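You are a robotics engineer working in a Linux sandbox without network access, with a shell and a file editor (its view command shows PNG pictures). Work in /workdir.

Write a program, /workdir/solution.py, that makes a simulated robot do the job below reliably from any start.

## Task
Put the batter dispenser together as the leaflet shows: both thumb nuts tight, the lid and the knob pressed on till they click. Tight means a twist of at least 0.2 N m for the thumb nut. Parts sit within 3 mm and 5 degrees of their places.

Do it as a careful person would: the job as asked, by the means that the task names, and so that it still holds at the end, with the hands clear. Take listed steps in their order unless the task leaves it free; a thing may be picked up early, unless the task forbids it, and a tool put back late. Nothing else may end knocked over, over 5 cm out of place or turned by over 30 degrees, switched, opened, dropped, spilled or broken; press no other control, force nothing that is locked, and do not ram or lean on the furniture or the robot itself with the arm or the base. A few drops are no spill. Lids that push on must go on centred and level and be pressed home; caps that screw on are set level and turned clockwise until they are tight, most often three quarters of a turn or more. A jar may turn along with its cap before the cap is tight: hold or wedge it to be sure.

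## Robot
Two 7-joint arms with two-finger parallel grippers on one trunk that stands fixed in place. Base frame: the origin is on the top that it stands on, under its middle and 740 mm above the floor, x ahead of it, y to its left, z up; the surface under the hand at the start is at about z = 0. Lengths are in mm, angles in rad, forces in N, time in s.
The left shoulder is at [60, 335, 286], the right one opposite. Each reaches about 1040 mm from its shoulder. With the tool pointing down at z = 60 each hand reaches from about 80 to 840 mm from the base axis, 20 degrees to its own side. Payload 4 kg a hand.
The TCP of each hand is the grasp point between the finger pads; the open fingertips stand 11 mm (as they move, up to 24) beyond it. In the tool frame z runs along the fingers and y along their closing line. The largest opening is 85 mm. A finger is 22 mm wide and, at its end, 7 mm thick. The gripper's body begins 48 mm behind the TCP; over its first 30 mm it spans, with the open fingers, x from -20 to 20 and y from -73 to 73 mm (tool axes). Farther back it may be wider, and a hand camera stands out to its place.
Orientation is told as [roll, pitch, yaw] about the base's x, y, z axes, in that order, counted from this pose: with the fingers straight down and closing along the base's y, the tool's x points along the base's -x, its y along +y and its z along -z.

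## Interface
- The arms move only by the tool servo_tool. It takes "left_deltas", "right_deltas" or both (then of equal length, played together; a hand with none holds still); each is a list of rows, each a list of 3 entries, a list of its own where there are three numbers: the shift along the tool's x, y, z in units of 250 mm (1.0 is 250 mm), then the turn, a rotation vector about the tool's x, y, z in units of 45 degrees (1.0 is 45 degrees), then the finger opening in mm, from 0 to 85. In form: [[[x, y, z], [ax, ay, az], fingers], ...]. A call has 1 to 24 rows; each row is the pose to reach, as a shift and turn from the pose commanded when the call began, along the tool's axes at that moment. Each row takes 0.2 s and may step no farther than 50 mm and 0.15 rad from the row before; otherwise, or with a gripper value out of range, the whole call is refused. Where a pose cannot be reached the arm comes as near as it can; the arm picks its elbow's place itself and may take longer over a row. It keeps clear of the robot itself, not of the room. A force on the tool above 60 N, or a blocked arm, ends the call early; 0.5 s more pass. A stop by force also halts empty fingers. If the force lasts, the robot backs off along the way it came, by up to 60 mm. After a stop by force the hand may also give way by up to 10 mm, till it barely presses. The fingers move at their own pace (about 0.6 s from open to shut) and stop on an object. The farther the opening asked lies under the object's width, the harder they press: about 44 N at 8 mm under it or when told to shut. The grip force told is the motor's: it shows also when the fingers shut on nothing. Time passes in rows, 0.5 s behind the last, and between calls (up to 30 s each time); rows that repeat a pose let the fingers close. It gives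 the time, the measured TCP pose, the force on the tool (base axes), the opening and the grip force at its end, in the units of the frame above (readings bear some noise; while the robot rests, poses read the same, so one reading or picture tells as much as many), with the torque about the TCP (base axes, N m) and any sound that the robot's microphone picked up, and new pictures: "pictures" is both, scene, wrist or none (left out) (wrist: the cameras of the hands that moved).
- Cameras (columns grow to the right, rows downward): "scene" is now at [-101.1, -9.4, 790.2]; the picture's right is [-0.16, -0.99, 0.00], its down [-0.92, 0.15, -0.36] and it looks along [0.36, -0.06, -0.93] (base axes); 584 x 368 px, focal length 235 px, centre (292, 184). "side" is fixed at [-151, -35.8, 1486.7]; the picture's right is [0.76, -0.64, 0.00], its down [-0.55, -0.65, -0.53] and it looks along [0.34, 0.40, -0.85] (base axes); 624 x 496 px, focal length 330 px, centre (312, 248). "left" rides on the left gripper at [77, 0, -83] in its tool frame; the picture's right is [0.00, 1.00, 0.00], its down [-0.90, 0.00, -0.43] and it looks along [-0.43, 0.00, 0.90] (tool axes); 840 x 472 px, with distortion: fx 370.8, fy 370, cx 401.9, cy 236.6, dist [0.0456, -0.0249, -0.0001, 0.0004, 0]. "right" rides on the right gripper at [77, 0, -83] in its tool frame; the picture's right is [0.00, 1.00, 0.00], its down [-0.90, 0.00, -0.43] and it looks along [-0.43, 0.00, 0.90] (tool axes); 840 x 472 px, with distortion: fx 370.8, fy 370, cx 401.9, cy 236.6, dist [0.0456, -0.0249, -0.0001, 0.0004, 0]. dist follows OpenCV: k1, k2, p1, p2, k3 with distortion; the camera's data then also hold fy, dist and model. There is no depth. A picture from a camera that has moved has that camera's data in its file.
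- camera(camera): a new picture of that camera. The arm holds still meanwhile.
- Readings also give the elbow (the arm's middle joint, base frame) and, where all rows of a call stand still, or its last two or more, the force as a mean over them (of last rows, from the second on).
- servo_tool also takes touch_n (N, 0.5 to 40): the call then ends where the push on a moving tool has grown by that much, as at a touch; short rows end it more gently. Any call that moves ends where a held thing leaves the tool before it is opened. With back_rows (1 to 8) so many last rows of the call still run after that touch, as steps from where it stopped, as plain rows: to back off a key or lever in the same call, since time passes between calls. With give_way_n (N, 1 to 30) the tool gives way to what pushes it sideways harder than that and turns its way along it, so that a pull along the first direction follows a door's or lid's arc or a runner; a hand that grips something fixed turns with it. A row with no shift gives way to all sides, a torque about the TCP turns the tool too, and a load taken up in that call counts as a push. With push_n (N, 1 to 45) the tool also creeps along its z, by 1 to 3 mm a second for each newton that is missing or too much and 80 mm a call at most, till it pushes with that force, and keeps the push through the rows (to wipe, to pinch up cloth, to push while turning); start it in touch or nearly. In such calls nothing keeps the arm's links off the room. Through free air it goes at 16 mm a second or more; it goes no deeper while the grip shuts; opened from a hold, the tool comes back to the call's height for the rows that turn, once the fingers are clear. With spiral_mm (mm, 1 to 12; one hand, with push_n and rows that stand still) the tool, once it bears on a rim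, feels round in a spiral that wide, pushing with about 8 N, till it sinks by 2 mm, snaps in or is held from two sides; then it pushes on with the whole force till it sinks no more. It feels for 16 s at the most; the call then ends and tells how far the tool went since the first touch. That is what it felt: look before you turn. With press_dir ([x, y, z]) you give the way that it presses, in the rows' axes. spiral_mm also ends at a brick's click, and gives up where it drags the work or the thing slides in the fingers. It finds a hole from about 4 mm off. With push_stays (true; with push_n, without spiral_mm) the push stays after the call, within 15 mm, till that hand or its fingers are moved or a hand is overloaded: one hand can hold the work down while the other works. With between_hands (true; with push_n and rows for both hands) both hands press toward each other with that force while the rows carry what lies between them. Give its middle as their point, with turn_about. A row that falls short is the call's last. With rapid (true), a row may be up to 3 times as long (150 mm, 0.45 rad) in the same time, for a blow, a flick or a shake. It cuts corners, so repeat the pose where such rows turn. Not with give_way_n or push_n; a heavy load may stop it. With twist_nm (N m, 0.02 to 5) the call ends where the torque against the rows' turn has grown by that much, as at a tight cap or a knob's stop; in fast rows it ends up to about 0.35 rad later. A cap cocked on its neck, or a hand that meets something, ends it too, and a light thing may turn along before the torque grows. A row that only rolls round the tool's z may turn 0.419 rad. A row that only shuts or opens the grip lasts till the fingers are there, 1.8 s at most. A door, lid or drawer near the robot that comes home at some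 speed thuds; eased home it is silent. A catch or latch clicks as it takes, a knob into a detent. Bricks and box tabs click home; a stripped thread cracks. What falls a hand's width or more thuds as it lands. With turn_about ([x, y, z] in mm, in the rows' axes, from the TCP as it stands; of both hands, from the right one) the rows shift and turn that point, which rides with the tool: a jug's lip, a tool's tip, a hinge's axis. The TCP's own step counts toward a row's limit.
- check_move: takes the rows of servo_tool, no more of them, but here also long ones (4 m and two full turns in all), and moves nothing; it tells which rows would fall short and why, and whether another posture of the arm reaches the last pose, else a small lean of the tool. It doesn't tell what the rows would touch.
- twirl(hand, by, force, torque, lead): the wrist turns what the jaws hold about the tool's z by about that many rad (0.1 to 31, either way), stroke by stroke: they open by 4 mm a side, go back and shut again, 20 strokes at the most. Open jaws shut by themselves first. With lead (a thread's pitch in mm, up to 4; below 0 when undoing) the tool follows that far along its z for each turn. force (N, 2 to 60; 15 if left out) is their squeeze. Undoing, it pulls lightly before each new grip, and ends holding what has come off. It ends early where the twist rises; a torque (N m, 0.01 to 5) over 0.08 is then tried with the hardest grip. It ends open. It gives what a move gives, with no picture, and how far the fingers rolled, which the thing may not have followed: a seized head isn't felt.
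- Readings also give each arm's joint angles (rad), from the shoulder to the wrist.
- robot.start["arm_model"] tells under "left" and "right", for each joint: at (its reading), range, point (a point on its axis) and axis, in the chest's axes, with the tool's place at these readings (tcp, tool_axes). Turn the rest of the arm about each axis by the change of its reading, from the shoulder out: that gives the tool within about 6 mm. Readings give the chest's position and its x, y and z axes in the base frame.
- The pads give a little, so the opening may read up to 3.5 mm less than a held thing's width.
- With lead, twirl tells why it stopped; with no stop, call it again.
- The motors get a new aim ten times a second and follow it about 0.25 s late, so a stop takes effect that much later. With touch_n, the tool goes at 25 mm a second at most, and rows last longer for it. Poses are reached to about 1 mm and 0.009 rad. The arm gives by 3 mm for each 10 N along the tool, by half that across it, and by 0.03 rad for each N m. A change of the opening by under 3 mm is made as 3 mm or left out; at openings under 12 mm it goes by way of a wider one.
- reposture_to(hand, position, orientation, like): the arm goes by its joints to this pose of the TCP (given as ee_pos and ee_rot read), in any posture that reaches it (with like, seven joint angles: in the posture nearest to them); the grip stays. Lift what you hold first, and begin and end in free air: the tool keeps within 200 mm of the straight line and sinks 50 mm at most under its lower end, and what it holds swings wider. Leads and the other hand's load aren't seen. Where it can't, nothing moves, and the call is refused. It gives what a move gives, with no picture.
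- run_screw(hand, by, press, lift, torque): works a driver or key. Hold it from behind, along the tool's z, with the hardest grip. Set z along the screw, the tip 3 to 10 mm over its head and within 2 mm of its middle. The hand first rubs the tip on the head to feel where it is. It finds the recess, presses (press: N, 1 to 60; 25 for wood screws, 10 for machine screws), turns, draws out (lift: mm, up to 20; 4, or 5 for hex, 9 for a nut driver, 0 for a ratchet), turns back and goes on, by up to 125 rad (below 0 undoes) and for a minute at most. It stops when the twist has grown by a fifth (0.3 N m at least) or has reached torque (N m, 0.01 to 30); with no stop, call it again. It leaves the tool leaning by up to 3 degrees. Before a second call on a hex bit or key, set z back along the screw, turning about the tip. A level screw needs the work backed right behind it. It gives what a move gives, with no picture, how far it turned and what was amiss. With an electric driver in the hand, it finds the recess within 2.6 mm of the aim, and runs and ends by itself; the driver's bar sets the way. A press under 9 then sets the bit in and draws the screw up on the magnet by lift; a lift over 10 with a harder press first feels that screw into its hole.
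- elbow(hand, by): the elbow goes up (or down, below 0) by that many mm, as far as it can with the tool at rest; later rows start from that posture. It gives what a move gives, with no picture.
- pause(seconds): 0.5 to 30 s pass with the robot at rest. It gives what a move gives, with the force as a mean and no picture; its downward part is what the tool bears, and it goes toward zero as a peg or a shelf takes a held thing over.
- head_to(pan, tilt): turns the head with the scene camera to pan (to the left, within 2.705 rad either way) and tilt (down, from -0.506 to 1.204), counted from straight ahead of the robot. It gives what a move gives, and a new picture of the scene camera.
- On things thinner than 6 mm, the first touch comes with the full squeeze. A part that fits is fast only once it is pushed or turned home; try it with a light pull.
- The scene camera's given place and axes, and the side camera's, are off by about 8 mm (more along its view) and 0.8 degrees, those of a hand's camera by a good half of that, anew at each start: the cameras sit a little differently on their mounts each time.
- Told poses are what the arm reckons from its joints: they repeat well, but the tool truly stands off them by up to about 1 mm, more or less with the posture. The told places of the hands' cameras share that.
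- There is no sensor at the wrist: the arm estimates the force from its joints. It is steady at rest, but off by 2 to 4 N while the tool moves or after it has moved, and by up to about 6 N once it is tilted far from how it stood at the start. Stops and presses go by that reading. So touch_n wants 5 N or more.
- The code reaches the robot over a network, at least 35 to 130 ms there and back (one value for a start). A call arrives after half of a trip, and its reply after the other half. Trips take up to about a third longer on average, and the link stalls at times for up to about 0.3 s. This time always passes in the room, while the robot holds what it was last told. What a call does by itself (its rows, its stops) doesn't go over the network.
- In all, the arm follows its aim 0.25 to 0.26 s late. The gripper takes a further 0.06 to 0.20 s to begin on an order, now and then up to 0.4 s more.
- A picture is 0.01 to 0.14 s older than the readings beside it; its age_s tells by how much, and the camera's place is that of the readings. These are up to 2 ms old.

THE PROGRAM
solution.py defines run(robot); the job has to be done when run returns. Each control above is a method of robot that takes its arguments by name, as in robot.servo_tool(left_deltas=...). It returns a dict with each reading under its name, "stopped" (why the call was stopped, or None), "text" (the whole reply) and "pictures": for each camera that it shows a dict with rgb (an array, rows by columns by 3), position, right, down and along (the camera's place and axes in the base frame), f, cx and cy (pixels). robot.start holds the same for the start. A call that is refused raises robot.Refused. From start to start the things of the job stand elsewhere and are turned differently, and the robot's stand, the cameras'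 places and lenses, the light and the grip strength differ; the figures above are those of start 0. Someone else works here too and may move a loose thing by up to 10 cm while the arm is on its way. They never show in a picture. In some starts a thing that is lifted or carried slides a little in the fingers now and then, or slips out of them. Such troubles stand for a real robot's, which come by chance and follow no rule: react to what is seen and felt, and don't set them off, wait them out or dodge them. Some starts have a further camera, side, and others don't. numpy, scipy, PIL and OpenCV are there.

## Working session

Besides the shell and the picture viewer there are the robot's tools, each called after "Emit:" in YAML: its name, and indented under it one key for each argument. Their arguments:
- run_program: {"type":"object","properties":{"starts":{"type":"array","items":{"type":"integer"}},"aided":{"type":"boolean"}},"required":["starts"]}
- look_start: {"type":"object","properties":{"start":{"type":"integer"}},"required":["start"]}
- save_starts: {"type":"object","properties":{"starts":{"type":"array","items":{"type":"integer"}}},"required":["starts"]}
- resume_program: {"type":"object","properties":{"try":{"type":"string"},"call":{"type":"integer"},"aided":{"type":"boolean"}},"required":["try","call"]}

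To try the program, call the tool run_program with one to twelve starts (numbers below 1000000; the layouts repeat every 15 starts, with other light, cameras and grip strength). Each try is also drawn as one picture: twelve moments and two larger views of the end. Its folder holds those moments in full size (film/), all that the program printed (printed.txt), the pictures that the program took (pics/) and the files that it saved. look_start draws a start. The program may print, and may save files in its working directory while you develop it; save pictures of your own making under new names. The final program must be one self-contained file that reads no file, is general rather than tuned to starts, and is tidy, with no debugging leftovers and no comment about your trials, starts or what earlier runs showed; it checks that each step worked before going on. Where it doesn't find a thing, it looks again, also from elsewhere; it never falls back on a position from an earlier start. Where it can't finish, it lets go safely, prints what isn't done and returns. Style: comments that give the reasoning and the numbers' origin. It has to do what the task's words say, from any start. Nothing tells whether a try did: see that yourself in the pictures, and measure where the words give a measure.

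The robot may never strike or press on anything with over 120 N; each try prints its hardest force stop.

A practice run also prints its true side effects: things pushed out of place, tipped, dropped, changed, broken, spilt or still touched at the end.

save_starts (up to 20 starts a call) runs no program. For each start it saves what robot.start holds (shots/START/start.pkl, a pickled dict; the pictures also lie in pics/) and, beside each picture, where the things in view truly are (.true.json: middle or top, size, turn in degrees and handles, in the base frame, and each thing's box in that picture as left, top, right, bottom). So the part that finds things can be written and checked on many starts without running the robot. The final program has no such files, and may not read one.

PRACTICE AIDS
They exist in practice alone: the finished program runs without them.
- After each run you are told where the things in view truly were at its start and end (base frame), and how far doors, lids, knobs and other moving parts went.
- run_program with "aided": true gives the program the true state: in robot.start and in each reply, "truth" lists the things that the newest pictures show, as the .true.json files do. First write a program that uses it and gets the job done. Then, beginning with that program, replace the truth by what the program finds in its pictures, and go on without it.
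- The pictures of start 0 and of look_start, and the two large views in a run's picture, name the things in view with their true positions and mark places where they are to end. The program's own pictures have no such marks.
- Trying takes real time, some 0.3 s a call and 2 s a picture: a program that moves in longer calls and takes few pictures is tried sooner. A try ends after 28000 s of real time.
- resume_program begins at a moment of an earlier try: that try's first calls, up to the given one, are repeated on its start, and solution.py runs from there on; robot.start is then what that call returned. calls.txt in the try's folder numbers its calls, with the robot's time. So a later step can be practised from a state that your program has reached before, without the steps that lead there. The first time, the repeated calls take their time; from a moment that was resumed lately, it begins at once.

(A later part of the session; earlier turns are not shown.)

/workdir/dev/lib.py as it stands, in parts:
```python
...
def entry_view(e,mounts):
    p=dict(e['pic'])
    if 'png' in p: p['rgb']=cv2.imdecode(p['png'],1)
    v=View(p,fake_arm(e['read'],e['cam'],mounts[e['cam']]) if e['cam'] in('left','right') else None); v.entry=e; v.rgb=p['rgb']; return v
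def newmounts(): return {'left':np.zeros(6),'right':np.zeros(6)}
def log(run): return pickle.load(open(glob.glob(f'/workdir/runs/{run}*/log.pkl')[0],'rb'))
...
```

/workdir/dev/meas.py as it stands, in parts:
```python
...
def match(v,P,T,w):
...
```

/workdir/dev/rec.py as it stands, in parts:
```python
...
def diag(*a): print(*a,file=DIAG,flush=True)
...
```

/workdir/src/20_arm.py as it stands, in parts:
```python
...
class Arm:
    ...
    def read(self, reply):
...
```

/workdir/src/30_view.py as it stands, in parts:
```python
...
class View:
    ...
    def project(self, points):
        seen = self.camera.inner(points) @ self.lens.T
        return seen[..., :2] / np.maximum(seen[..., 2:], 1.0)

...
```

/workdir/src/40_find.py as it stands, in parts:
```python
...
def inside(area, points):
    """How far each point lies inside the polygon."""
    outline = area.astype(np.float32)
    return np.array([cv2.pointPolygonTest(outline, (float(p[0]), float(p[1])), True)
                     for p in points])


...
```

```bash
cd /workdir; grep -E "find |== step|nut" runs/051_start118/diag.txt | cut -c1-190 | head -60; cat src/40_find.py
```

```text
   [44] find stand 0.51 [415. 200.  47.] t0 | 0.28 [380. 564.  47.] t0 | 
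   [44] find leaflet 0.52 [316. 478. 132.] t0 | 0.47 [244. 416. 132.] t0 | 
   [44] find block 0.49 [330. -63.  15.] t0 | 0.47 [330. -63.  15.] t0 | 
   [44] find hopper 0.58 [175. 214.  50.] t0 | 0.42 [178. 210.  50.] t0 | 
   [44] find lid 0.62 [143.  30.  16.] t0 | 0.24 [132.  12.  16.] t0 | 
   [44] find bridge 0.58 [521. 402.  18.] t0 | 0.37 [581. 283.  18.] t0 | 
   [44] find strainer 0.57 [ 200. -134.   14.] t0 | 0.50 [ 200. -136.   14.] t0 | 
   [44] find tray 0.46 [569. 262.   9.] t0 | 0.36 [551. 246.   9.] t0 | 
   [44] find grid 0.69 [711. 395.  14.] t0 | 0.48 [695. 382.  14.] t0 | 
   [44] find nozzle 0.55 [408.  33.  30.] t0 | 0.44 [405.  32.  30.] t0 | 
   [44] find ring 0.70 [675. 274.   4.] t0 | 0.65 [680. 276.   4.] t0 | 
   [44] find knob 0.72 [840. 386.  14.] t0 | 0.67 [840. 386.  14.] t0 | 
   [44] find nut 0.66 [619. 195.   9.] t0 | 0.35 [616. 197.   9.] t0 | 
   [44] find nut 0.26 [162. 259.   9.] t0 | 0.21 [175. 253.   9.] t0 | 
   [44] find spring 0.59 [302.  82.  16.] t0 | 0.47 [163. 261.  16.] t0 | 
   [74] find nut 0.28 [134. 192.   9.] t0 | 0.19 [46. -6.  9.] t0 | 
   [110] find nut 0.27 [132. 195.   9.] t0 | 0.21 [ 47. -11.   9.] t0 | 
== step 0 tray call 110 t 242 real 146
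== step 1 grid call 162 t 353 real 197
== step 2 bridge call 191 t 401 real 223
== step 3 nut call 220 t 446 real 247
   [226] confirm nut x2 sup 0.58/0.57 moved [ 0.  -0.   0.5] [0. 0. 0.] at [613.8 188.2   0.5]  err [-0.2  0.2  0.5]
   [227] take nut x1 sup 0.59 moved [ 0.9 -0.3  0.7] [0. 0. 0.] at [614.7 187.9   1.2]  err [ 0.7 -0.1  1.2]
   [227] confirm nut x3 sup 0.54/0.57 moved [ 0.2 -0.1 -0.1] [0. 0. 0.] at [614.  188.2   0.4]  err [-0.   0.2  0.4]
   [234] took nut left lean 0 gap 24.4
   [239] check_load nut x1 sup 0.53/0.67 moved [ 0.3  0.2 -0.3] [-0.   0.1  0. ] at [439.7 222.3 119.7]  err [ 0.7 -0.7  0.7]
   [240] check_load nut x1 sup 0.53/0.65 moved [ 0.2  0.1 -0.3] [-0.   0.2 -0. ] at [388.5  81.  117.9]  err [ 0.5  0.  -0.1]
   [243] check_load nut x1 sup 0.54/0.63 moved [ 0.1 -0.  -0.3] [ 0.   0.1 -0. ] at [461.8 134.8  99.6]  err [-0.2 -0.3 -0.4]
   [255] confirm nut x2 sup 0.57/0.59 moved [-0.5 -0.2  0.1] [0. 0. 0.] at [461.2 134.4  86.1]  err [ 0.2 -0.6  0.1]
== step 4 nut call 255 t 667 real 350
   [277] identify nut x2 sup 0.22/0.36 moved [ 5.7 -0.5 -5.3] [ 6.1 -4.4  6.1] at [487.4 340.8   5.1] tilt 82.5 err [ 31.3 213.2 -88.7]
   [277] identify nut x2 sup 0.29/0.20 moved [-0.1  0.1  0. ] [-0.  -0.  -0.2] at [498.8 353.5  12.2] tilt 90.0 err [ 31.6 212.  -82.8]
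   [277] identify nut x2 sup 0.24/0.37 moved [ 6.4 -1.3 -5.9] [ 5.7 -4.1  4.5] at [490.5 338.6   5. ] tilt 83.0 err [ 34.5 211.  -88.9]
   [277] identify nut x2 sup 0.22/0.48 moved [ 1.2  6.6 -6.8] [ 7.5 -4.5 -2.8] at [500.6 360.4   6.6] tilt 98.8 err [ 34.7 218.  -89.8]
   [277] identify nut x2 sup 0.23/0.30 moved [ 0.1  0.4 -0.4] [-0.   0.  -1.4] at [473.3 346.2  11.3] tilt 90.0 err [ 15.9 219.4 -83.7]
   [277] identify nut x2 sup 0.22/0.21 moved [0.1 0.3 0.2] [-0.   0.  -0.8] at [496.6 354.7  12.3] tilt 90.0 err [ 32.4 211.3 -82.7]
   [277] identify nut x2 sup 0.23/0.31 moved [ 1.7  2.4 -4.8] [ 6.3 -3.  -8.3] at [485.  341.6   6. ] tilt 83.0 err [ 28.4 214.4 -87.9]
   [277] identify nut x2 sup 0.24/0.27 moved [0.3 0.2 0.3] [ 0.   0.  -3.7] at [487.8 360.2  13. ] tilt 90.0 err [ 23.4 216.9 -82. ]
   [277] identify nut x2 sup 0.20/0.23 moved [ 0.2  0.2 -0.4] [-0.   0.   2.2] at [519.7 320.8  11.2] tilt 90.0 err [ 51.5 191.1 -83.8]
   [277] identify nut x2 sup 0.27/0.39 moved [ 3.1  2.3 -9.4] [-12.6   6.8   5.5] at [505.9 328.9  -0.8] tilt 67.8 err [ 49.5 200.8 -92.4]
   [277] identify nut x2 sup 0.25/0.39 moved [ 0.1  3.8 -9.9] [-12.7   8.5  -2.3] at [505.9 328.9  -1.1] tilt 68.9 err [ 49.6 200.8 -92.8]
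   [277] identify nut x2 sup 0.23/0.26 moved [ 0.3  0.4 -0.4] [ 0.  -0.   1.3] at [514.3 341.    5.9] tilt 53.6 err [ 48.7 200.4 -83.7]
   [277] identify nut x2 sup 0.23/0.28 moved [ 0.   0.  -0.1] [-0.   0.  -0.2] at [474.8 342.8  12. ] tilt 90.0 err [ 15.4 216.6 -83. ]
   [277] identify nut x2 sup 0.22/0.22 moved [-0.3  0.7 -0.6] [-0.   0.  -0.7] at [475.7 361.3  11.4] tilt 90.0 err [ 15.6 217.4 -83.6]
   [277] identify nut x2 sup 0.21/0.24 moved [ 0.1  0.1 -0.4] [-0.  -0.  -0.5] at [512.3 336.7   5.5] tilt 53.6 err [ 47.3 195.6 -84.1]
   [277] identify nut x2 sup 0.20/0.23 moved [ 0.1  0.1 -0. ] [-0.   0.  -0.9] at [472.  351.5   6.2] tilt 53.6 err [ 18.  218.2 -83.4]
   [277] identify nut x2 sup 0.19/0.20 moved [ 0.1  0.1 -0.4] [-0.  0. -2.] at [472.3 349.9   5.7] tilt 53.6 err [ 18.1 217.4 -83.9]
   [277] identify nut x2 sup 0.20/0.24 moved [-0.   0.  -0.5] [-0.  -0.   0.6] at [501.5 335.4  11.3] tilt 90.0 err [ 47.3 194.5 -83.7]
   [277] identify nut x2 sup 0.20/0.24 moved [-1.2  0.8 -0.1] [ 0.  -0.   0.1] at [499.6 350.2  12. ] tilt 90.0 err [ 31.1 210.2 -83. ]
   [277] identify nut x2 sup 0.21/0.21 moved [-0.1  0.1 -0.1] [0. 0. 0.] at [492.3 346.4  -0.5]  err [ 31.3 211.4 -86.5]
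   [281] identify nut x2 sup 0.36/0.40 moved [-2.  -1.7 -0.2] [-0.   0.   0.2] at [310.9 337.9  14.9] tilt 90.0 err [-155.8  209.9  -80.1]
   [281] identify nut x2 sup 0.34/0.40 moved [-1.4 -1.2 -0.3] [ 0.  -0.   0.8] at [311.7 338.6  14.9] tilt 90.0 err [-154.9  210.6  -80.1]
   [281] identify nut x2 sup 0.39/0.39 moved [-0. -0.  0.] [ 0. -0. -0.] at [298.2 351.9  15.2] tilt 90.0 err [-158.1  209.2  -79.8]
   [281] identify nut x2 sup 0.00/0.00 moved [0. 0. 0.] [0. 0. 0.] at [297.2 346.   15.2] tilt 90.0 err [-166.6  219.5  -79.8]
   [281] identify nut x2 sup 0.38/0.38 moved [-0.3 -0.3  0.1] [0.  0.  0.1] at [298.6 352.1  15.4] tilt 90.0 err [-157.7  209.4  -79.6]
   [281] identify nut x2 sup 0.46/0.52 moved [-0.  -0.  -0.4] [ 0.  -0.  -0.1] at [304.5 339.4   8.6] tilt 53.6 err [-160.1  210.7  -81.1]
   [281] identify nut x2 sup 0.27/0.33 moved [-4.2 -3.3  0. ] [-0.  0.  0.] at [298.2 355.3   9.5] tilt 53.6 err [-159.7  213.8  -80.1]
   [281] identify nut x2 sup 0.33/0.43 moved [-2.  -1.1 -5.7] [ 4.4  3.8 -2.2] at [316.2 343.1   8.5] tilt 84.2 err [-150.4  215.1  -85.6]
   [281] identify nut x2 sup 0.37/0.39 moved [-0.  -0.  -0.3] [ 0.  -0.   0.2] at [316.5 348.3   8.9] tilt 53.6 err [-149.4  218.6  -80.7]
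   [281] identify nut x2 sup 0.35/0.41 moved [-0.1 -0.1 -0.1] [ 0.  -0.   0.2] at [291.7 348.1  15. ] tilt 90.0 err [-165.   205.2  -80. ]


# ---------------------------------------------------------------- finding things on the table

COLOURS = {
    "stand": "grey", "tray": "black", "grid": "white", "bridge": "grey", "nut": "black",
    "nozzle": "teal", "ring": "red", "hopper": "grey", "strainer": "white", "rod": "grey",
    "spring": "grey", "lid": "teal", "knob": "black", "block": "wood", "leaflet": "grey"}
# True fits find a support of 0.5 to 0.9, false ones mostly far less.
SURE, CERTAIN = 0.42, 0.5


def is_round(name, pose):
    """Whether turning the thing about the vertical leaves it looking the same."""
    return name not in OBLONG and abs(pose.R[2, 2]) > 0.98


def rests_of(name):
    """The ways in which the part can lie on a level top: on any side of its outline, seen
    along x, over which its middle of mass stands. Flat parts are taken to stay upright."""
    if name not in ("nut", "nozzle", "hopper", "rod", "spring", "knob"):
        return [Pose()]
    shape, rests = SHAPES[name], []
    mass = shape.skin(3).mean(0)[1:]
    outline = cv2.convexHull(shape.corners[:, 1:].astype(np.float32))[:, 0].astype(float)
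    for start, end in zip(outline, np.roll(outline, -1, 0)):
        length, way = np.linalg.norm(end - start), unit(end - start)
        if way[1] > -0.01 and length > 6 and -3 < (mass - start) @ way < length + 3:
            pose = Pose(R=turn((-heading(way), 0, 0)))
            rests.append(pose.raised(-pose.outer(shape.corners)[:, 2].min()))
    # The spring's two ends are alike.
    return sorted(rests, key=lambda rest: rest.tilt)[:2 if name == "spring" else None]


def disc(centre, radius):
    """A round area, as a polygon."""
    return centre[:2] + circle_samples(radius, 0, radius / 3)[:, :2]


def inside(area, points):
    """How far each point lies inside the polygon."""
    outline = area.astype(np.float32)
    return np.array([cv2.pointPolygonTest(outline, (float(p[0]), float(p[1])), True)
                     for p in points])


class Chart:
    """A grid of square cells over an area, onto which pictures are thrown."""

    def __init__(self, area, border, cell):
        self.corner, self.cell = area.min(0) - border, cell
        self.size = tuple(((area.max(0) + border - self.corner) / cell).astype(int).tolist())

    def mask(self, area):
        outline = ((area - self.corner) / self.cell).astype(np.int32)
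        return cv2.fillConvexPoly(np.zeros(self.size[::-1], np.float32), outline, 1)

    def colour(self, views, masks, colour, height):
        """The colour at this height, as the mean of the views that show each cell."""
        total, count = np.zeros((2, *self.size[::-1]), np.float32)
        for view, mask in zip(views, masks):
            camera = view.camera
            plane = np.c_[(self.cell, 0, 0), (0, self.cell, 0),
                          np.r_[self.corner, height] - camera.p]
            seen, value = (cv2.warpPerspective(image, view.lens @ camera.R.T @ plane, self.size,
                                               flags=cv2.INTER_LINEAR | cv2.WARP_INVERSE_MAP)
                           for image in (mask, view.layer(colour)))
            total, count = total + seen * value, count + seen
        return total / np.maximum(count, 0.5)


def table_outline(view):
    """The table top as a polygon: the rectangle round the large patches of its colour."""
    chart = Chart(disc(np.array([300.0, 0]), 1100), 0, 10)
    top = (chart.colour([view], [view.unhidden], "table", 0) > 0.5).astype(np.uint8)
    _, labels, stats, _ = cv2.connectedComponentsWithStats(cv2.erode(top, None))
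    sizes = stats[1:, cv2.CC_STAT_AREA]
    if not len(sizes):
        raise Trouble("the table isn't in view")
    cells = np.argwhere(np.isin(labels, 1 + np.flatnonzero(sizes > 0.05 * sizes.max())))
    return chart.corner + chart.cell * cv2.boxPoints(cv2.minAreaRect(cells[:, ::-1].astype(np.int32)))


def open_ground(view, table, things):
    """The mask of what the view shows of the table, apart from the things already known."""
    # The outline may fall short by 30 mm; the picture itself tells where the table ends.
    mask, wider = np.ones_like(view.unhidden), table + 60 * unit(table - table.mean(0))
    view.blank(mask, np.vstack([np.c_[wider, np.full(len(wider), z)] for z in (0, 30)]))
    mask = view.unhidden * (1 - mask)
    top = cv2.erode((view.layer("table") * mask > 0.5).astype(np.uint8), None, iterations=2)
    if top.any():
        mask *= cv2.fillConvexPoly(np.zeros_like(mask), cv2.convexHull(cv2.findNonZero(top)), 1)
    for thing in things:
        view.blank_shape(mask, thing.shape, thing.pose)
    return cv2.erode(mask, None, iterations=2)


def candidates(thing, rest, views, masks, area, count, sectors=1):
    """Where in area the thing, lying as rest says, best covers its own colour: count places for
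    each of so many sectors of its heading.

    Each comes with its merit: the colour's mean inside the outline less that just outside.
    """
    name, shape = thing.name, thing.shape
    chart = Chart(area, shape.radius, max(2.0, shape.radius / 30))
    # From above, the outline is that of the widest section.
    rest = rest.shifted(-rest.outer(shape.middle) * (1, 1, 0))
    corners, lying = rest.outer(shape.corners), abs(rest.R[2, 2]) < 0.98
    wide = np.hypot(*corners[:, :2].T)
    height = rest.outer(shape.middle)[2] if lying else corners[wide > 0.97 * wide.max(), 2].max()
    colour = chart.colour(views, masks, COLOURS[name], height)
    half = int(wide.max() / chart.cell) + 7

    def merits_at(yaw):
        body = np.zeros((2 * half + 1,) * 2, np.float32)
        for solid in shape.solids:
            outline = (at(yaw=yaw) * rest * solid.place).outer(solid.corners())[:, :2]
            outline = np.rint(outline / chart.cell + half).astype(np.int32)
            cv2.fillConvexPoly(body, cv2.convexHull(outline), 1)
        halo = cv2.dilate(body, None, iterations=5) - cv2.dilate(body, None)
        return cv2.filter2D(colour, -1, body / body.sum() - halo / halo.sum())

    # An outline doesn't tell a thing's two ends apart, unless they are alike.
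    ends, found = (0, np.pi) if name in ("block", "leaflet") or lying else (0,), []
    headings = np.linspace(0, np.pi, 30, endpoint=False).reshape(sectors, -1)
    for yaws in [[0.0]] if is_round(name, rest) else headings:
        merits = [merits_at(yaw) for yaw in yaws]
        best = np.max(merits, 0) * chart.mask(area)
        for _ in range(count):
            row, column = np.unravel_index(best.argmax(), best.shape)
            yaw = yaws[np.argmax([merit[row, column] for merit in merits])]
            x, y = chart.corner + chart.cell * np.array([column, row])
            if best.max() > 0.1:
                found += [(float(best.max()), at(x, y, 0, yaw + end) * rest) for end in ends]
            cv2.circle(best, (int(column), int(row)), int(max(15, wide.max() / 2) / chart.cell), 0, -1)
    return found


def judge(thing, views, others, reach):
    """Fit the thing in the views that show it best, each by itself; return the mean support,
    or less if no second view bears it out."""
    sightings = sorted(((Edges(view, thing, others), view) for view in views),
                       key=lambda pair: -pair[0].share ** 2 / pair[0].pixel)
    spin = 0 if is_round(thing.name, thing.pose) else 0.1
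    twins, supports = [], []
    for edges, view in sightings[:3]:
        if edges.share > 0.3:
            twins.append(copy(thing))
            supports.append(fit(twins[-1], [view], others, (reach, reach, 0, 0, 0, spin)))
    if not twins:
        return 0.0
    spin = np.mean([rotvec_of(twin.pose.R @ thing.pose.R.T) for twin in twins], 0)
    thing.nudge(np.r_[np.mean([twin.middle for twin in twins], 0) - thing.middle, spin])
    return float(np.mean(supports)) * (1 if len(twins) > 1 else 0.8)


def clearance(thing, others):
    """How far the thing stands off the others, up to 10 mm; below zero if it would stand in one."""
    points = thing.pose.outer(thing.shape.skin(6))
    return min([10.0] + [other.distance(points).min() for other in others
                         if np.linalg.norm(other.middle - thing.middle)
                         < other.shape.radius + thing.shape.radius + 10])


def is_alone(thing, others):
    """Whether the thing has nothing but the table to stand or lean on."""
    return clearance(thing, others) >= 10


def find(sought, rests, views, table, area, others, floor=None):
    """Where in area the sought thing may lie, as (how sure from 0 to 1, thing), the surest first.

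    floor is the one of the others on which it is looked for, if not on the table.
    """
    beside = [thing for thing in others if thing is not floor]
    masks, found = [open_ground(view, table, beside) for view in views], []
    for rest in rests:
        for merit, pose in candidates(sought, rest, views, masks, area, 8):
            thing = sought.placed(pose)
            support = judge(thing, views, others, max(8, thing.shape.radius / 9))
            # On or right beside another thing, that one's edges and shadow lend false support.
            alone = np.interp(clearance(thing, beside), (-6, -2, 8), (0, 0.8, 1)) / (2 if floor else 1)
            found.append((support * ramp(merit, 0, 0.3) * alone, thing))
    return surest_first(found)


def identify(sought, rests, views, table, area, others, floor=None):
    """Like find, for close views of a small area: it tries every heading, and lets the part lean
    on its neighbours."""
    beside = [thing for thing in others if thing is not floor]
    masks, starts, found = [open_ground(view, table, beside) for view in views], [], []
    for rest in rests:
        for merit, pose in candidates(sought, rest, views, masks, area, 1, sectors=15):
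            thing, coloured = sought.placed(pose), ramp(merit, 0, 0.3)
            starts.append((scan(thing, views, others) * coloured, thing, coloured))
    for _, thing, coloured in surest_first(starts)[:20]:
        spin = 0 if is_round(thing.name, thing.pose) else 1
        fit(thing, views, others, (5, 5, 0.5, 0, 0, 0.15 * spin))
        tilt = 0.04 if is_alone(thing, beside) else 0.2
        fit_either(thing, views, others, (3, 3, 0.5, 0, 0, 0.06 * spin), (6, 6, 8, tilt, tilt, 0.1))
        if thing.name == "rod":
            sort_out_ends(thing, views, others)
        sure = fit(thing, views, others, (1, 1, 1, *[0.02 * spin] * 3)) * coloured
        # It has to be in plain sight, and to rest on something without standing in it.
        sure *= ramp(np.mean([Edges(view, thing, others).share for view in views]), 0.3, 0.65)
        sure *= np.interp(min(thing.bottom, clearance(thing, others)), (-8, -3, 3, 8), (0, 1, 1, 0))
        found.append((sure * (1 - brass_on_top(thing, views)), thing))
    return surest_first(found)


def sort_out_ends(rod, views, others):
    """Slide the rod along itself, or turn it end for end, as its collar and its lower tip show."""
    marks = Shape(Round(3.5, 2, 14), Round(8, 78, 81.3))
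    rivals = [Thing("rod", rod.pose * Pose(UP * shift, about_y(flip)) * at(z=-72), marks)
              for flip in (0, np.pi) for shift in range(54, 91, 3)]
    rod.pose = max(rivals, key=lambda r: fit(r, views, others, (0, 0, 2, 0, 0, 0), r.pose)).pose


def brass_on_top(thing, views):
    """The share of a nut's top that shows brass, which belongs on its underside."""
    if thing.name != "nut":
        return 0.0
    top = thing.pose.outer(circle_samples(6, 18, 3)[:, :3])
    return np.mean([view.sample(view.layer("wood"), view.project(top)) * view.shows(top, [thing])
                    for view in views])


def surest_first(found):
    return sorted(found, key=lambda entry: -entry[0])


def if_sure(found, least=SURE):
    """The surest of the finds, if it is sure enough."""
    return next((thing for sure, thing in surest_first(found)
                 if sure * TRUST.get(thing.name, 1) >= least), None)
```

```bash
cd /workdir; sed -n 215,262p runs/050_start130/calls.txt | tr '\n' ';'; echo; grep -E "find |confirm|take " runs/051_start130/diag.txt | awk '{print $2,$3,$4,$5,$6}' | grep -v "^find" | tr '\n' ';'; grep "find " runs/051_start130/diag.txt | cut -c1-150 | head -20
```

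```text
215 552.8 s servo_tool;216 554.4 s servo_tool;217 620.5 s twirl;218 680.0 s twirl;219 733.8 s twirl;220 735.4 s servo_tool;221 738.6 s servo_tool;222 739.7 s servo_tool;223 740.7 s servo_tool;224 741.8 s servo_tool;225 756.3 s reposture_to;226 761.5 s reposture_to;227 762.3 s reposture_to;228 763.2 s servo_tool;229 765.0 s servo_tool;230 766.5 s servo_tool;231 767.4 s servo_tool;232 768.1 s servo_tool;233 770.3 s servo_tool;234 771.0 s servo_tool;235 771.8 s servo_tool;236 772.5 s servo_tool;237 773.7 s servo_tool;238 784.9 s twirl;239 786.4 s servo_tool;240 787.2 s servo_tool;241 788.6 s servo_tool;242 790.4 s servo_tool;243 791.6 s servo_tool;244 792.6 s reposture_to;245 794.8 s reposture_to;246 795.8 s reposture_to;247 796.7 s servo_tool;248 798.5 s servo_tool;249 800.0 s servo_tool;250 802.5 s servo_tool;251 803.3 s servo_tool;252 804.0 s servo_tool;253 804.8 s servo_tool;254 805.9 s servo_tool;255 807.3 s servo_tool;256 810.0 s reposture_to;257 811.0 s reposture_to;258 812.0 s servo_tool;259 813.5 s servo_tool;260 814.7 s servo_tool;261 816.8 s servo_tool;262 817.8 s servo_tool;
confirm tray x2 sup 0.63/0.63;take tray x1 sup 0.60;confirm tray x3 sup 0.58/0.58;confirm tray x2 sup 0.55/0.52;confirm grid x2 sup 0.65/0.66;take grid x1 sup 0.80;confirm grid x3 sup 0.67/0.67;confirm grid x2 sup 0.59/0.63;confirm bridge x2 sup 0.70/0.71;take bridge x1 sup 0.78;confirm bridge x3 sup 0.71/0.72;confirm bridge x2 sup 0.61/0.62;confirm nut x2 sup 0.52/0.53;take nut x1 sup 0.53;confirm nut x3 sup 0.52/0.53;confirm nut x2 sup 0.57/0.57;confirm nut x2 sup 0.53/0.52;take nut x1 sup 0.49;confirm nut x3 sup 0.49/0.52;confirm nut x2 sup 0.51/0.54;confirm nozzle x2 sup 0.37/0.38;take raised Trouble: the nozzle;confirm nozzle x2 sup 0.43/0.43;take nozzle x1 sup 0.46;confirm nozzle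 x3 sup 0.43/0.43;confirm nozzle x2 sup 0.56/0.56;confirm ring x2 sup 0.77/0.76;take ring x1 sup 0.88;confirm ring x3 sup 0.79/0.79;confirm ring x2 sup 0.69/0.70;confirm hopper x2 sup 0.63/0.64;take hopper x1 sup 0.63;confirm hopper x3 sup 0.62/0.63;confirm hopper x2 sup 0.62/0.63;confirm strainer x2 sup 0.72/0.71;take strainer x1 sup 0.68;confirm strainer x3 sup 0.56/0.57;confirm strainer x2 sup 0.46/0.48;confirm rod x2 sup 0.77/0.76;take rod x1 sup 0.69;confirm rod x3 sup 0.72/0.72;confirm rod x2 sup 0.61/0.61;confirm spring x2 sup 0.66/0.73;take spring x1 sup 0.81;confirm spring x3 sup 0.72/0.76;confirm spring x2 sup 0.54/0.57;confirm lid x2 sup 0.51/0.51;take lid x1 sup 0.52;confirm lid x3 sup 0.51/0.51;confirm lid x2 sup 0.57/0.58;confirm knob x2 sup 0.67/0.67;take knob x1 sup 0.66;confirm knob x3 sup 0.65/0.66;confirm knob x2 sup 0.63/0.63;   [42] find stand 0.54 [ 375. -234.   47.] t0 | 0.27 [201. 166.  47.] t0 | 
   [42] find leaflet 0.57 [170. -47. 132.] t0 | 0.45 [167.  50. 132.] t0 | 
   [42] find block 0.62 [ 580. -432.   15.] t0 | 0.62 [ 580. -432.   15.] t0 | 
   [42] find hopper 0.60 [ 312. -460.   50.] t0 | 0.26 [ 312. -468.   50.] t0 | 
   [42] find lid 0.53 [ 244. -593.   16.] t0 | 0.26 [ 247. -603.   16.] t0 | 
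   [42] find bridge 0.77 [333.  52.  18.] t0 | 0.39 [342. 109.  18.] t0 | 
   [42] find strainer 0.72 [ 456. -540.   14.] t0 | 0.49 [ 455. -537.   14.] t0 | 
   [42] find tray 0.56 [ 535. -189.    9.] t0 | 0.36 [ 553. -204.    9.] t0 | 
   [42] find grid 0.60 [476. -31.  14.] t0 | 0.41 [479. -48.  14.] t0 | 
   [42] find nozzle 0.45 [ 489. -374.   30.] t0 | 0.37 [ 487. -380.   30.] t0 | 
   [42] find ring 0.88 [550. 147.   4.] t0 | 0.48 [550. 147.   4.] t0 | 
   [42] find knob 0.75 [389. -85.  14.] t0 | 0.50 [447.  89.  14.] t0 | 
   [42] find nut 0.69 [617. -29.   9.] t0 | 0.62 [449.  89.   9.] t0 | 
   [42] find nut 0.62 [449.  89.   9.] t0 | 0.48 [250. 241.   9.] t0 | 
   [42] find spring 0.60 [ 469. -679.   16.] t0 | 0.37 [ 79. 129.  16.] t0 | 
```

```bash
cd /workdir; cat > /tmp/d.py <<'E'
import re,glob,collections,numpy as np
T=collections.defaultdict(list);Fa=collections.defaultdict(list)
for f in sorted(glob.glob('/workdir/runs/0[45]*/diag.txt')):
    run=f.split('/')[-2]
    if int(run[:3])<44: continue
    for l in open(f):
        m=re.match(r'\s+\[(\d+)\] (confirm|take|sight_base|check_load) (\w+) x(\d) sup ([\d.]+)(?:/([\d.]+))? .* err \[([^\]]*)\]',l)
        if m:
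            s=float(m[5]); s2=float(m[6] or 0); e=np.linalg.norm([float(x) for x in m[7].split()])
            if s2>s+0.08: s=s2
            (T if e<4 else Fa)[m[2],m[3]].append((s,run[:3]+'_'+run[9:],m[1],round(e)))
for k in sorted(T):
    t=sorted(T[k]); print(k,len(t),'low',[x[0] for x in t[:4]],'med',t[len(t)//2][0],'| false',[(x[0],x[3]) for x in sorted(Fa[k],reverse=True)[:6]])
E
python3 /tmp/d.py; cat > /tmp/e.py <<'E'
exec(open('/workdir/dev/lib.py').read())
L=log('051_start118'); e=[x for x in L if x.get('state') and x['state'].get('table') is not None][0]
tb=np.array(e['state']['table']); print(tb, inside(tb,np.array([[623,66,0.]])))
sc=[x for x in L if x.get('cam')=='scene'][-1]; v=entry_view(sc,newmounts())
im=cv2.resize(v.rgb[...,::-1].copy(),None,fx=2,fy=2)
cv2.polylines(im,[np.int32(2*v.project(np.c_[tb,np.zeros(4)]))],True,(0,255,255))
cv2.circle(im,tuple(np.int32(2*v.project(np.array([623,66,9.]))).tolist()),14,(0,0,255))
cv2.imwrite('/workdir/pics/m.png',im)
E
python3 /tmp/e.py
```

```text
('check_load', 'bridge') 42 low [0.56, 0.58, 0.59, 0.61] med 0.68 | false []
('check_load', 'grid') 42 low [0.57, 0.61, 0.65, 0.66] med 0.77 | false []
('check_load', 'hopper') 42 low [0.57, 0.63, 0.64, 0.64] med 0.75 | false []
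('check_load', 'knob') 39 low [0.54, 0.55, 0.57, 0.6] med 0.7 | false []
('check_load', 'lid') 39 low [0.57, 0.58, 0.61, 0.61] med 0.78 | false []
('check_load', 'nozzle') 42 low [0.39, 0.44, 0.46, 0.47] med 0.56 | false []
('check_load', 'nut') 87 low [0.42, 0.47, 0.49, 0.51] med 0.59 | false []
('check_load', 'ring') 42 low [0.63, 0.74, 0.74, 0.74] med 0.85 | false []
('check_load', 'rod') 47 low [0.37, 0.47, 0.52, 0.54] med 0.7 | false [(0.61, 5), (0.46, 5), (0.28, 8)]
('check_load', 'spring') 53 low [0.48, 0.55, 0.55, 0.55] med 0.79 | false [(0.94, 9), (0.84, 8), (0.83, 5), (0.81, 6), (0.77, 6), (0.75, 5)]
('check_load', 'strainer') 43 low [0.55, 0.63, 0.66, 0.67] med 0.73 | false []
('check_load', 'tray') 46 low [0.44, 0.44, 0.48, 0.5] med 0.57 | false []
('confirm', 'bridge') 42 low [0.45, 0.46, 0.53, 0.54] med 0.63 | false []
('confirm', 'grid') 45 low [0.59, 0.6, 0.6, 0.63] med 0.7 | false [(0.1, 39), (0.04, 92)]
('confirm', 'hopper') 42 low [0.55, 0.59, 0.6, 0.6] med 0.7 | false []
('confirm', 'knob') 42 low [0.5, 0.63, 0.65, 0.66] med 0.75 | false [(0.01, 95)]
('confirm', 'lid') 41 low [0.51, 0.51, 0.57, 0.58] med 0.72 | false []
('confirm', 'nozzle') 43 low [0.37, 0.43, 0.43, 0.47] med 0.6 | false []
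('confirm', 'nut') 90 low [0.48, 0.48, 0.48, 0.49] med 0.57 | false [(0.01, 83)]
('confirm', 'ring') 44 low [0.67, 0.68, 0.69, 0.71] med 0.85 | false []
('confirm', 'rod') 57 low [0.5, 0.52, 0.53, 0.55] med 0.72 | false [(0.53, 7), (0.18, 77)]
('confirm', 'spring') 54 low [0.53, 0.54, 0.56, 0.56] med 0.76 | false [(0.66, 745), (0.63, 22), (0.61, 26), (0.6, 22), (0.6, 26), (0.55, 26)]
('confirm', 'strainer') 46 low [0.43, 0.46, 0.5, 0.51] med 0.68 | false []
('confirm', 'tray') 42 low [0.52, 0.55, 0.58, 0.58] med 0.64 | false []
('sight_base', 'bridge') 84 low [0.59, 0.6, 0.6, 0.61] med 0.68 | false []
('sight_base', 'hopper') 86 low [0.54, 0.55, 0.58, 0.61] med 0.73 | false []
('sight_base', 'lid') 26 low [0.56, 0.56, 0.57, 0.59] med 0.73 | false []
('sight_base', 'nozzle') 56 low [0.46, 0.49, 0.55, 0.56] med 0.71 | false []
('sight_base', 'rod') 32 low [0.48, 0.54, 0.55, 0.56] med 0.65 | false []
('sight_base', 'stand') 56 low [0.43, 0.44, 0.45, 0.46] med 0.56 | false []
('sight_base', 'tray') 28 low [0.61, 0.61, 0.61, 0.64] med 0.7 | false []
('take', 'bridge') 14 low [0.59, 0.66, 0.67, 0.67] med 0.69 | false []
('take', 'grid') 15 low [0.76, 0.77, 0.78, 0.78] med 0.8 | false [(0.08, 54)]
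('take', 'hopper') 14 low [0.62, 0.63, 0.63, 0.65] med 0.71 | false []
('take', 'knob') 14 low [0.64, 0.66, 0.68, 0.71] med 0.74 | false [(0.03, 58)]
('take', 'lid') 14 low [0.52, 0.58, 0.61, 0.67] med 0.73 | false []
('take', 'nozzle') 14 low [0.46, 0.56, 0.59, 0.6] med 0.64 | false []
('take', 'nut') 30 low [0.49, 0.53, 0.55, 0.55] med 0.59 | false [(0.01, 85)]
('take', 'ring') 15 low [0.87, 0.88, 0.88, 0.89] med 0.91 | false []
('take', 'rod') 20 low [0.49, 0.55, 0.55, 0.62] med 0.74 | false [(0.43, 7)]
('take', 'spring') 20 low [0.55, 0.69, 0.71, 0.8] med 0.86 | false [(0.65, 8), (0.58, 26), (0.42, 24), (0.24, 953)]
('take', 'strainer') 16 low [0.68, 0.69, 0.7, 0.71] med 0.74 | false []
('take', 'tray') 14 low [0.55, 0.56, 0.57, 0.59] med 0.61 | false []
[[-375.69   57.25]
 [  88.04 -414.09]
 [ 988.25  471.6 ]
 [ 524.52  942.93]] [-32.96]
```

View /workdir/pics/m.png

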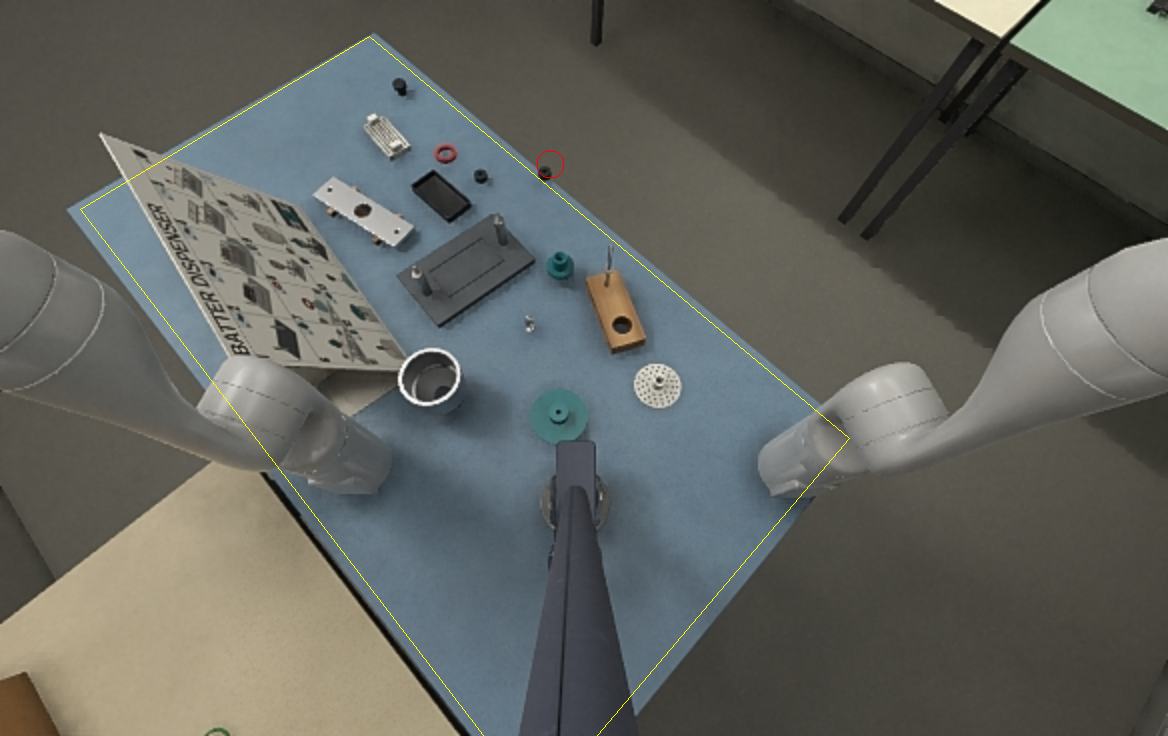

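```bash
cd /workdir; cat > /tmp/d2.py <<'E'
import re,glob,collections,numpy as np
T=collections.defaultdict(list)
for f in sorted(glob.glob('/workdir/runs/0[345]*/diag.txt')):
    run=f.split('/')[-2]
    if int(run[:3])<36: continue
    first={}
    for l in open(f):
        if l.startswith('== step'): break
        m=re.match(r'\s+\[(\d+)\] find (\w+) ([\d.]+)',l)
        if m: first.setdefault(m[2],[]).append(float(m[3]))
    for k,v in first.items(): T[k].append((max(v) if k!='nut' else sorted(v)[-2] if len(v)>1 else 0,run[:3]+'_'+run[9:],len(v)))
for k in T: t=sorted(T[k]); print(k,len(t),t[:4],'med',t[len(t)//2][0])
E
python3 /tmp/d2.py; grep -n "SURE\|CERTAIN\|TRUST\|< 0\.3\b\|self\.table" src/*.py | cut -c1-170
```

```text
stand 20 [(0.51, '051_118', 1), (0.53, '047_106', 1), (0.54, '047_108', 1), (0.54, '051_130', 1)] med 0.59
leaflet 20 [(0.44, '047_107', 1), (0.45, '042_7', 2), (0.48, '042_11', 1), (0.49, '047_108', 1)] med 0.6
block 20 [(0.49, '047_106', 1), (0.49, '051_118', 1), (0.54, '042_13', 1), (0.55, '048_112', 1)] med 0.64
hopper 20 [(0.51, '048_113', 1), (0.55, '042_13', 2), (0.57, '048_112', 1), (0.58, '051_118', 1)] med 0.67
lid 20 [(0.53, '051_130', 1), (0.54, '042_13', 1), (0.58, '048_112', 1), (0.59, '047_107', 1)] med 0.71
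bridge 20 [(0.58, '051_118', 1), (0.64, '048_112', 1), (0.66, '048_116', 1), (0.67, '047_106', 1)] med 0.8
strainer 20 [(0.57, '051_118', 1), (0.6, '047_106', 1), (0.65, '048_112', 1), (0.67, '042_11', 1)] med 0.77
tray 20 [(0.46, '051_118', 1), (0.49, '047_106', 1), (0.5, '048_112', 1), (0.52, '042_7', 1)] med 0.59
grid 20 [(0.47, '042_2', 1), (0.6, '051_130', 1), (0.63, '048_115', 1), (0.65, '047_105', 1)] med 0.72
nozzle 20 [(0.45, '051_130', 1), (0.47, '048_112', 1), (0.48, '047_107', 1), (0.49, '042_2', 1)] med 0.56
ring 20 [(0.7, '051_118', 1), (0.74, '047_106', 1), (0.8, '039_104', 1), (0.81, '048_116', 1)] med 0.9
knob 20 [(0.7, '047_106', 1), (0.72, '042_13', 2), (0.72, '051_118', 1), (0.73, '048_112', 1)] med 0.75
nut 21 [(0.28, '051_118', 4), (0.57, '041_104', 13), (0.57, '047_106', 2), (0.61, '048_112', 2)] med 0.65
spring 20 [(0.59, '051_118', 1), (0.6, '042_11', 2), (0.6, '048_112', 1), (0.6, '051_130', 1)] med 0.67
rod 4 [(0.39, '042_8', 1), (0.4, '042_7', 1), (0.47, '042_2', 1), (0.5, '042_13', 1)] med 0.47
src/35_fit.py:129:TRUST = {"spring": 0.8}  # its coarse outline finds some support at any corner
src/35_fit.py:140:    if rival * TRUST.get(thing.name, 1) > support + 0.08 and (change > 2 or support < 0.4):
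src/40_find.py:10:SURE, CERTAIN = 0.42, 0.5
src/40_find.py:232:def if_sure(found, least=SURE):
src/40_find.py:235:                 if sure * TRUST.get(thing.name, 1) >= least), None)
src/50_bench.py:22:        self.table = None
src/50_bench.py:92:        self.table = table_outline(View(self.robot.head_to(pan=0.0, tilt=1.2)["pictures"]["scene"]))
src/50_bench.py:101:        cells = cells[(inside(area, cells) > 0) & (inside(self.table, cells) > 0)]
src/50_bench.py:146:            thing = if_sure(find(Thing(name), [rest], views, self.table, area, others))
src/50_bench.py:163:            views += self.survey(self.table, twist)
src/50_bench.py:164:            missing = [name for name in missing if not self.discover(name, views, self.table)]
src/55_hands.py:61:                          for low, high in zip(self.table.min(0), self.table.max(0))], [0.0])
src/55_hands.py:68:        free = inside(self.table, points) > berth + 20
src/55_hands.py:88:                      (far, far, far, tilt, tilt, 2 * spin * far)) < SURE:
src/55_hands.py:104:        if fit_either(twin, [view], [], likely, possible, pads) < 0.3:
src/55_hands.py:147:        if fit(copy(part), views[-1:], self.others(part), (1, 1, 1, 0, 0, 0)) < 0.3:
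src/55_hands.py:220:        found = search(Thing(name), rests + propped, views, self.table, area, others)
src/55_hands.py:228:                                    self.table, common[:, 0], others, floor)
src/55_hands.py:254:        for twist, area, least in ((0.0, disc(near, 180), CERTAIN), (0.15, disc(near, 320), CERTAIN),
src/55_hands.py:255:                                   (0.07, self.table, CERTAIN), (0.22, disc(near, 200), SURE)):
src/60_job.py:151:        if fit(twin, views, self.others(base), (4, 4, 0.5, tilt, tilt, spin)) < SURE:
src/60_job.py:298:                             self.table, area, self.others(*members)))
```

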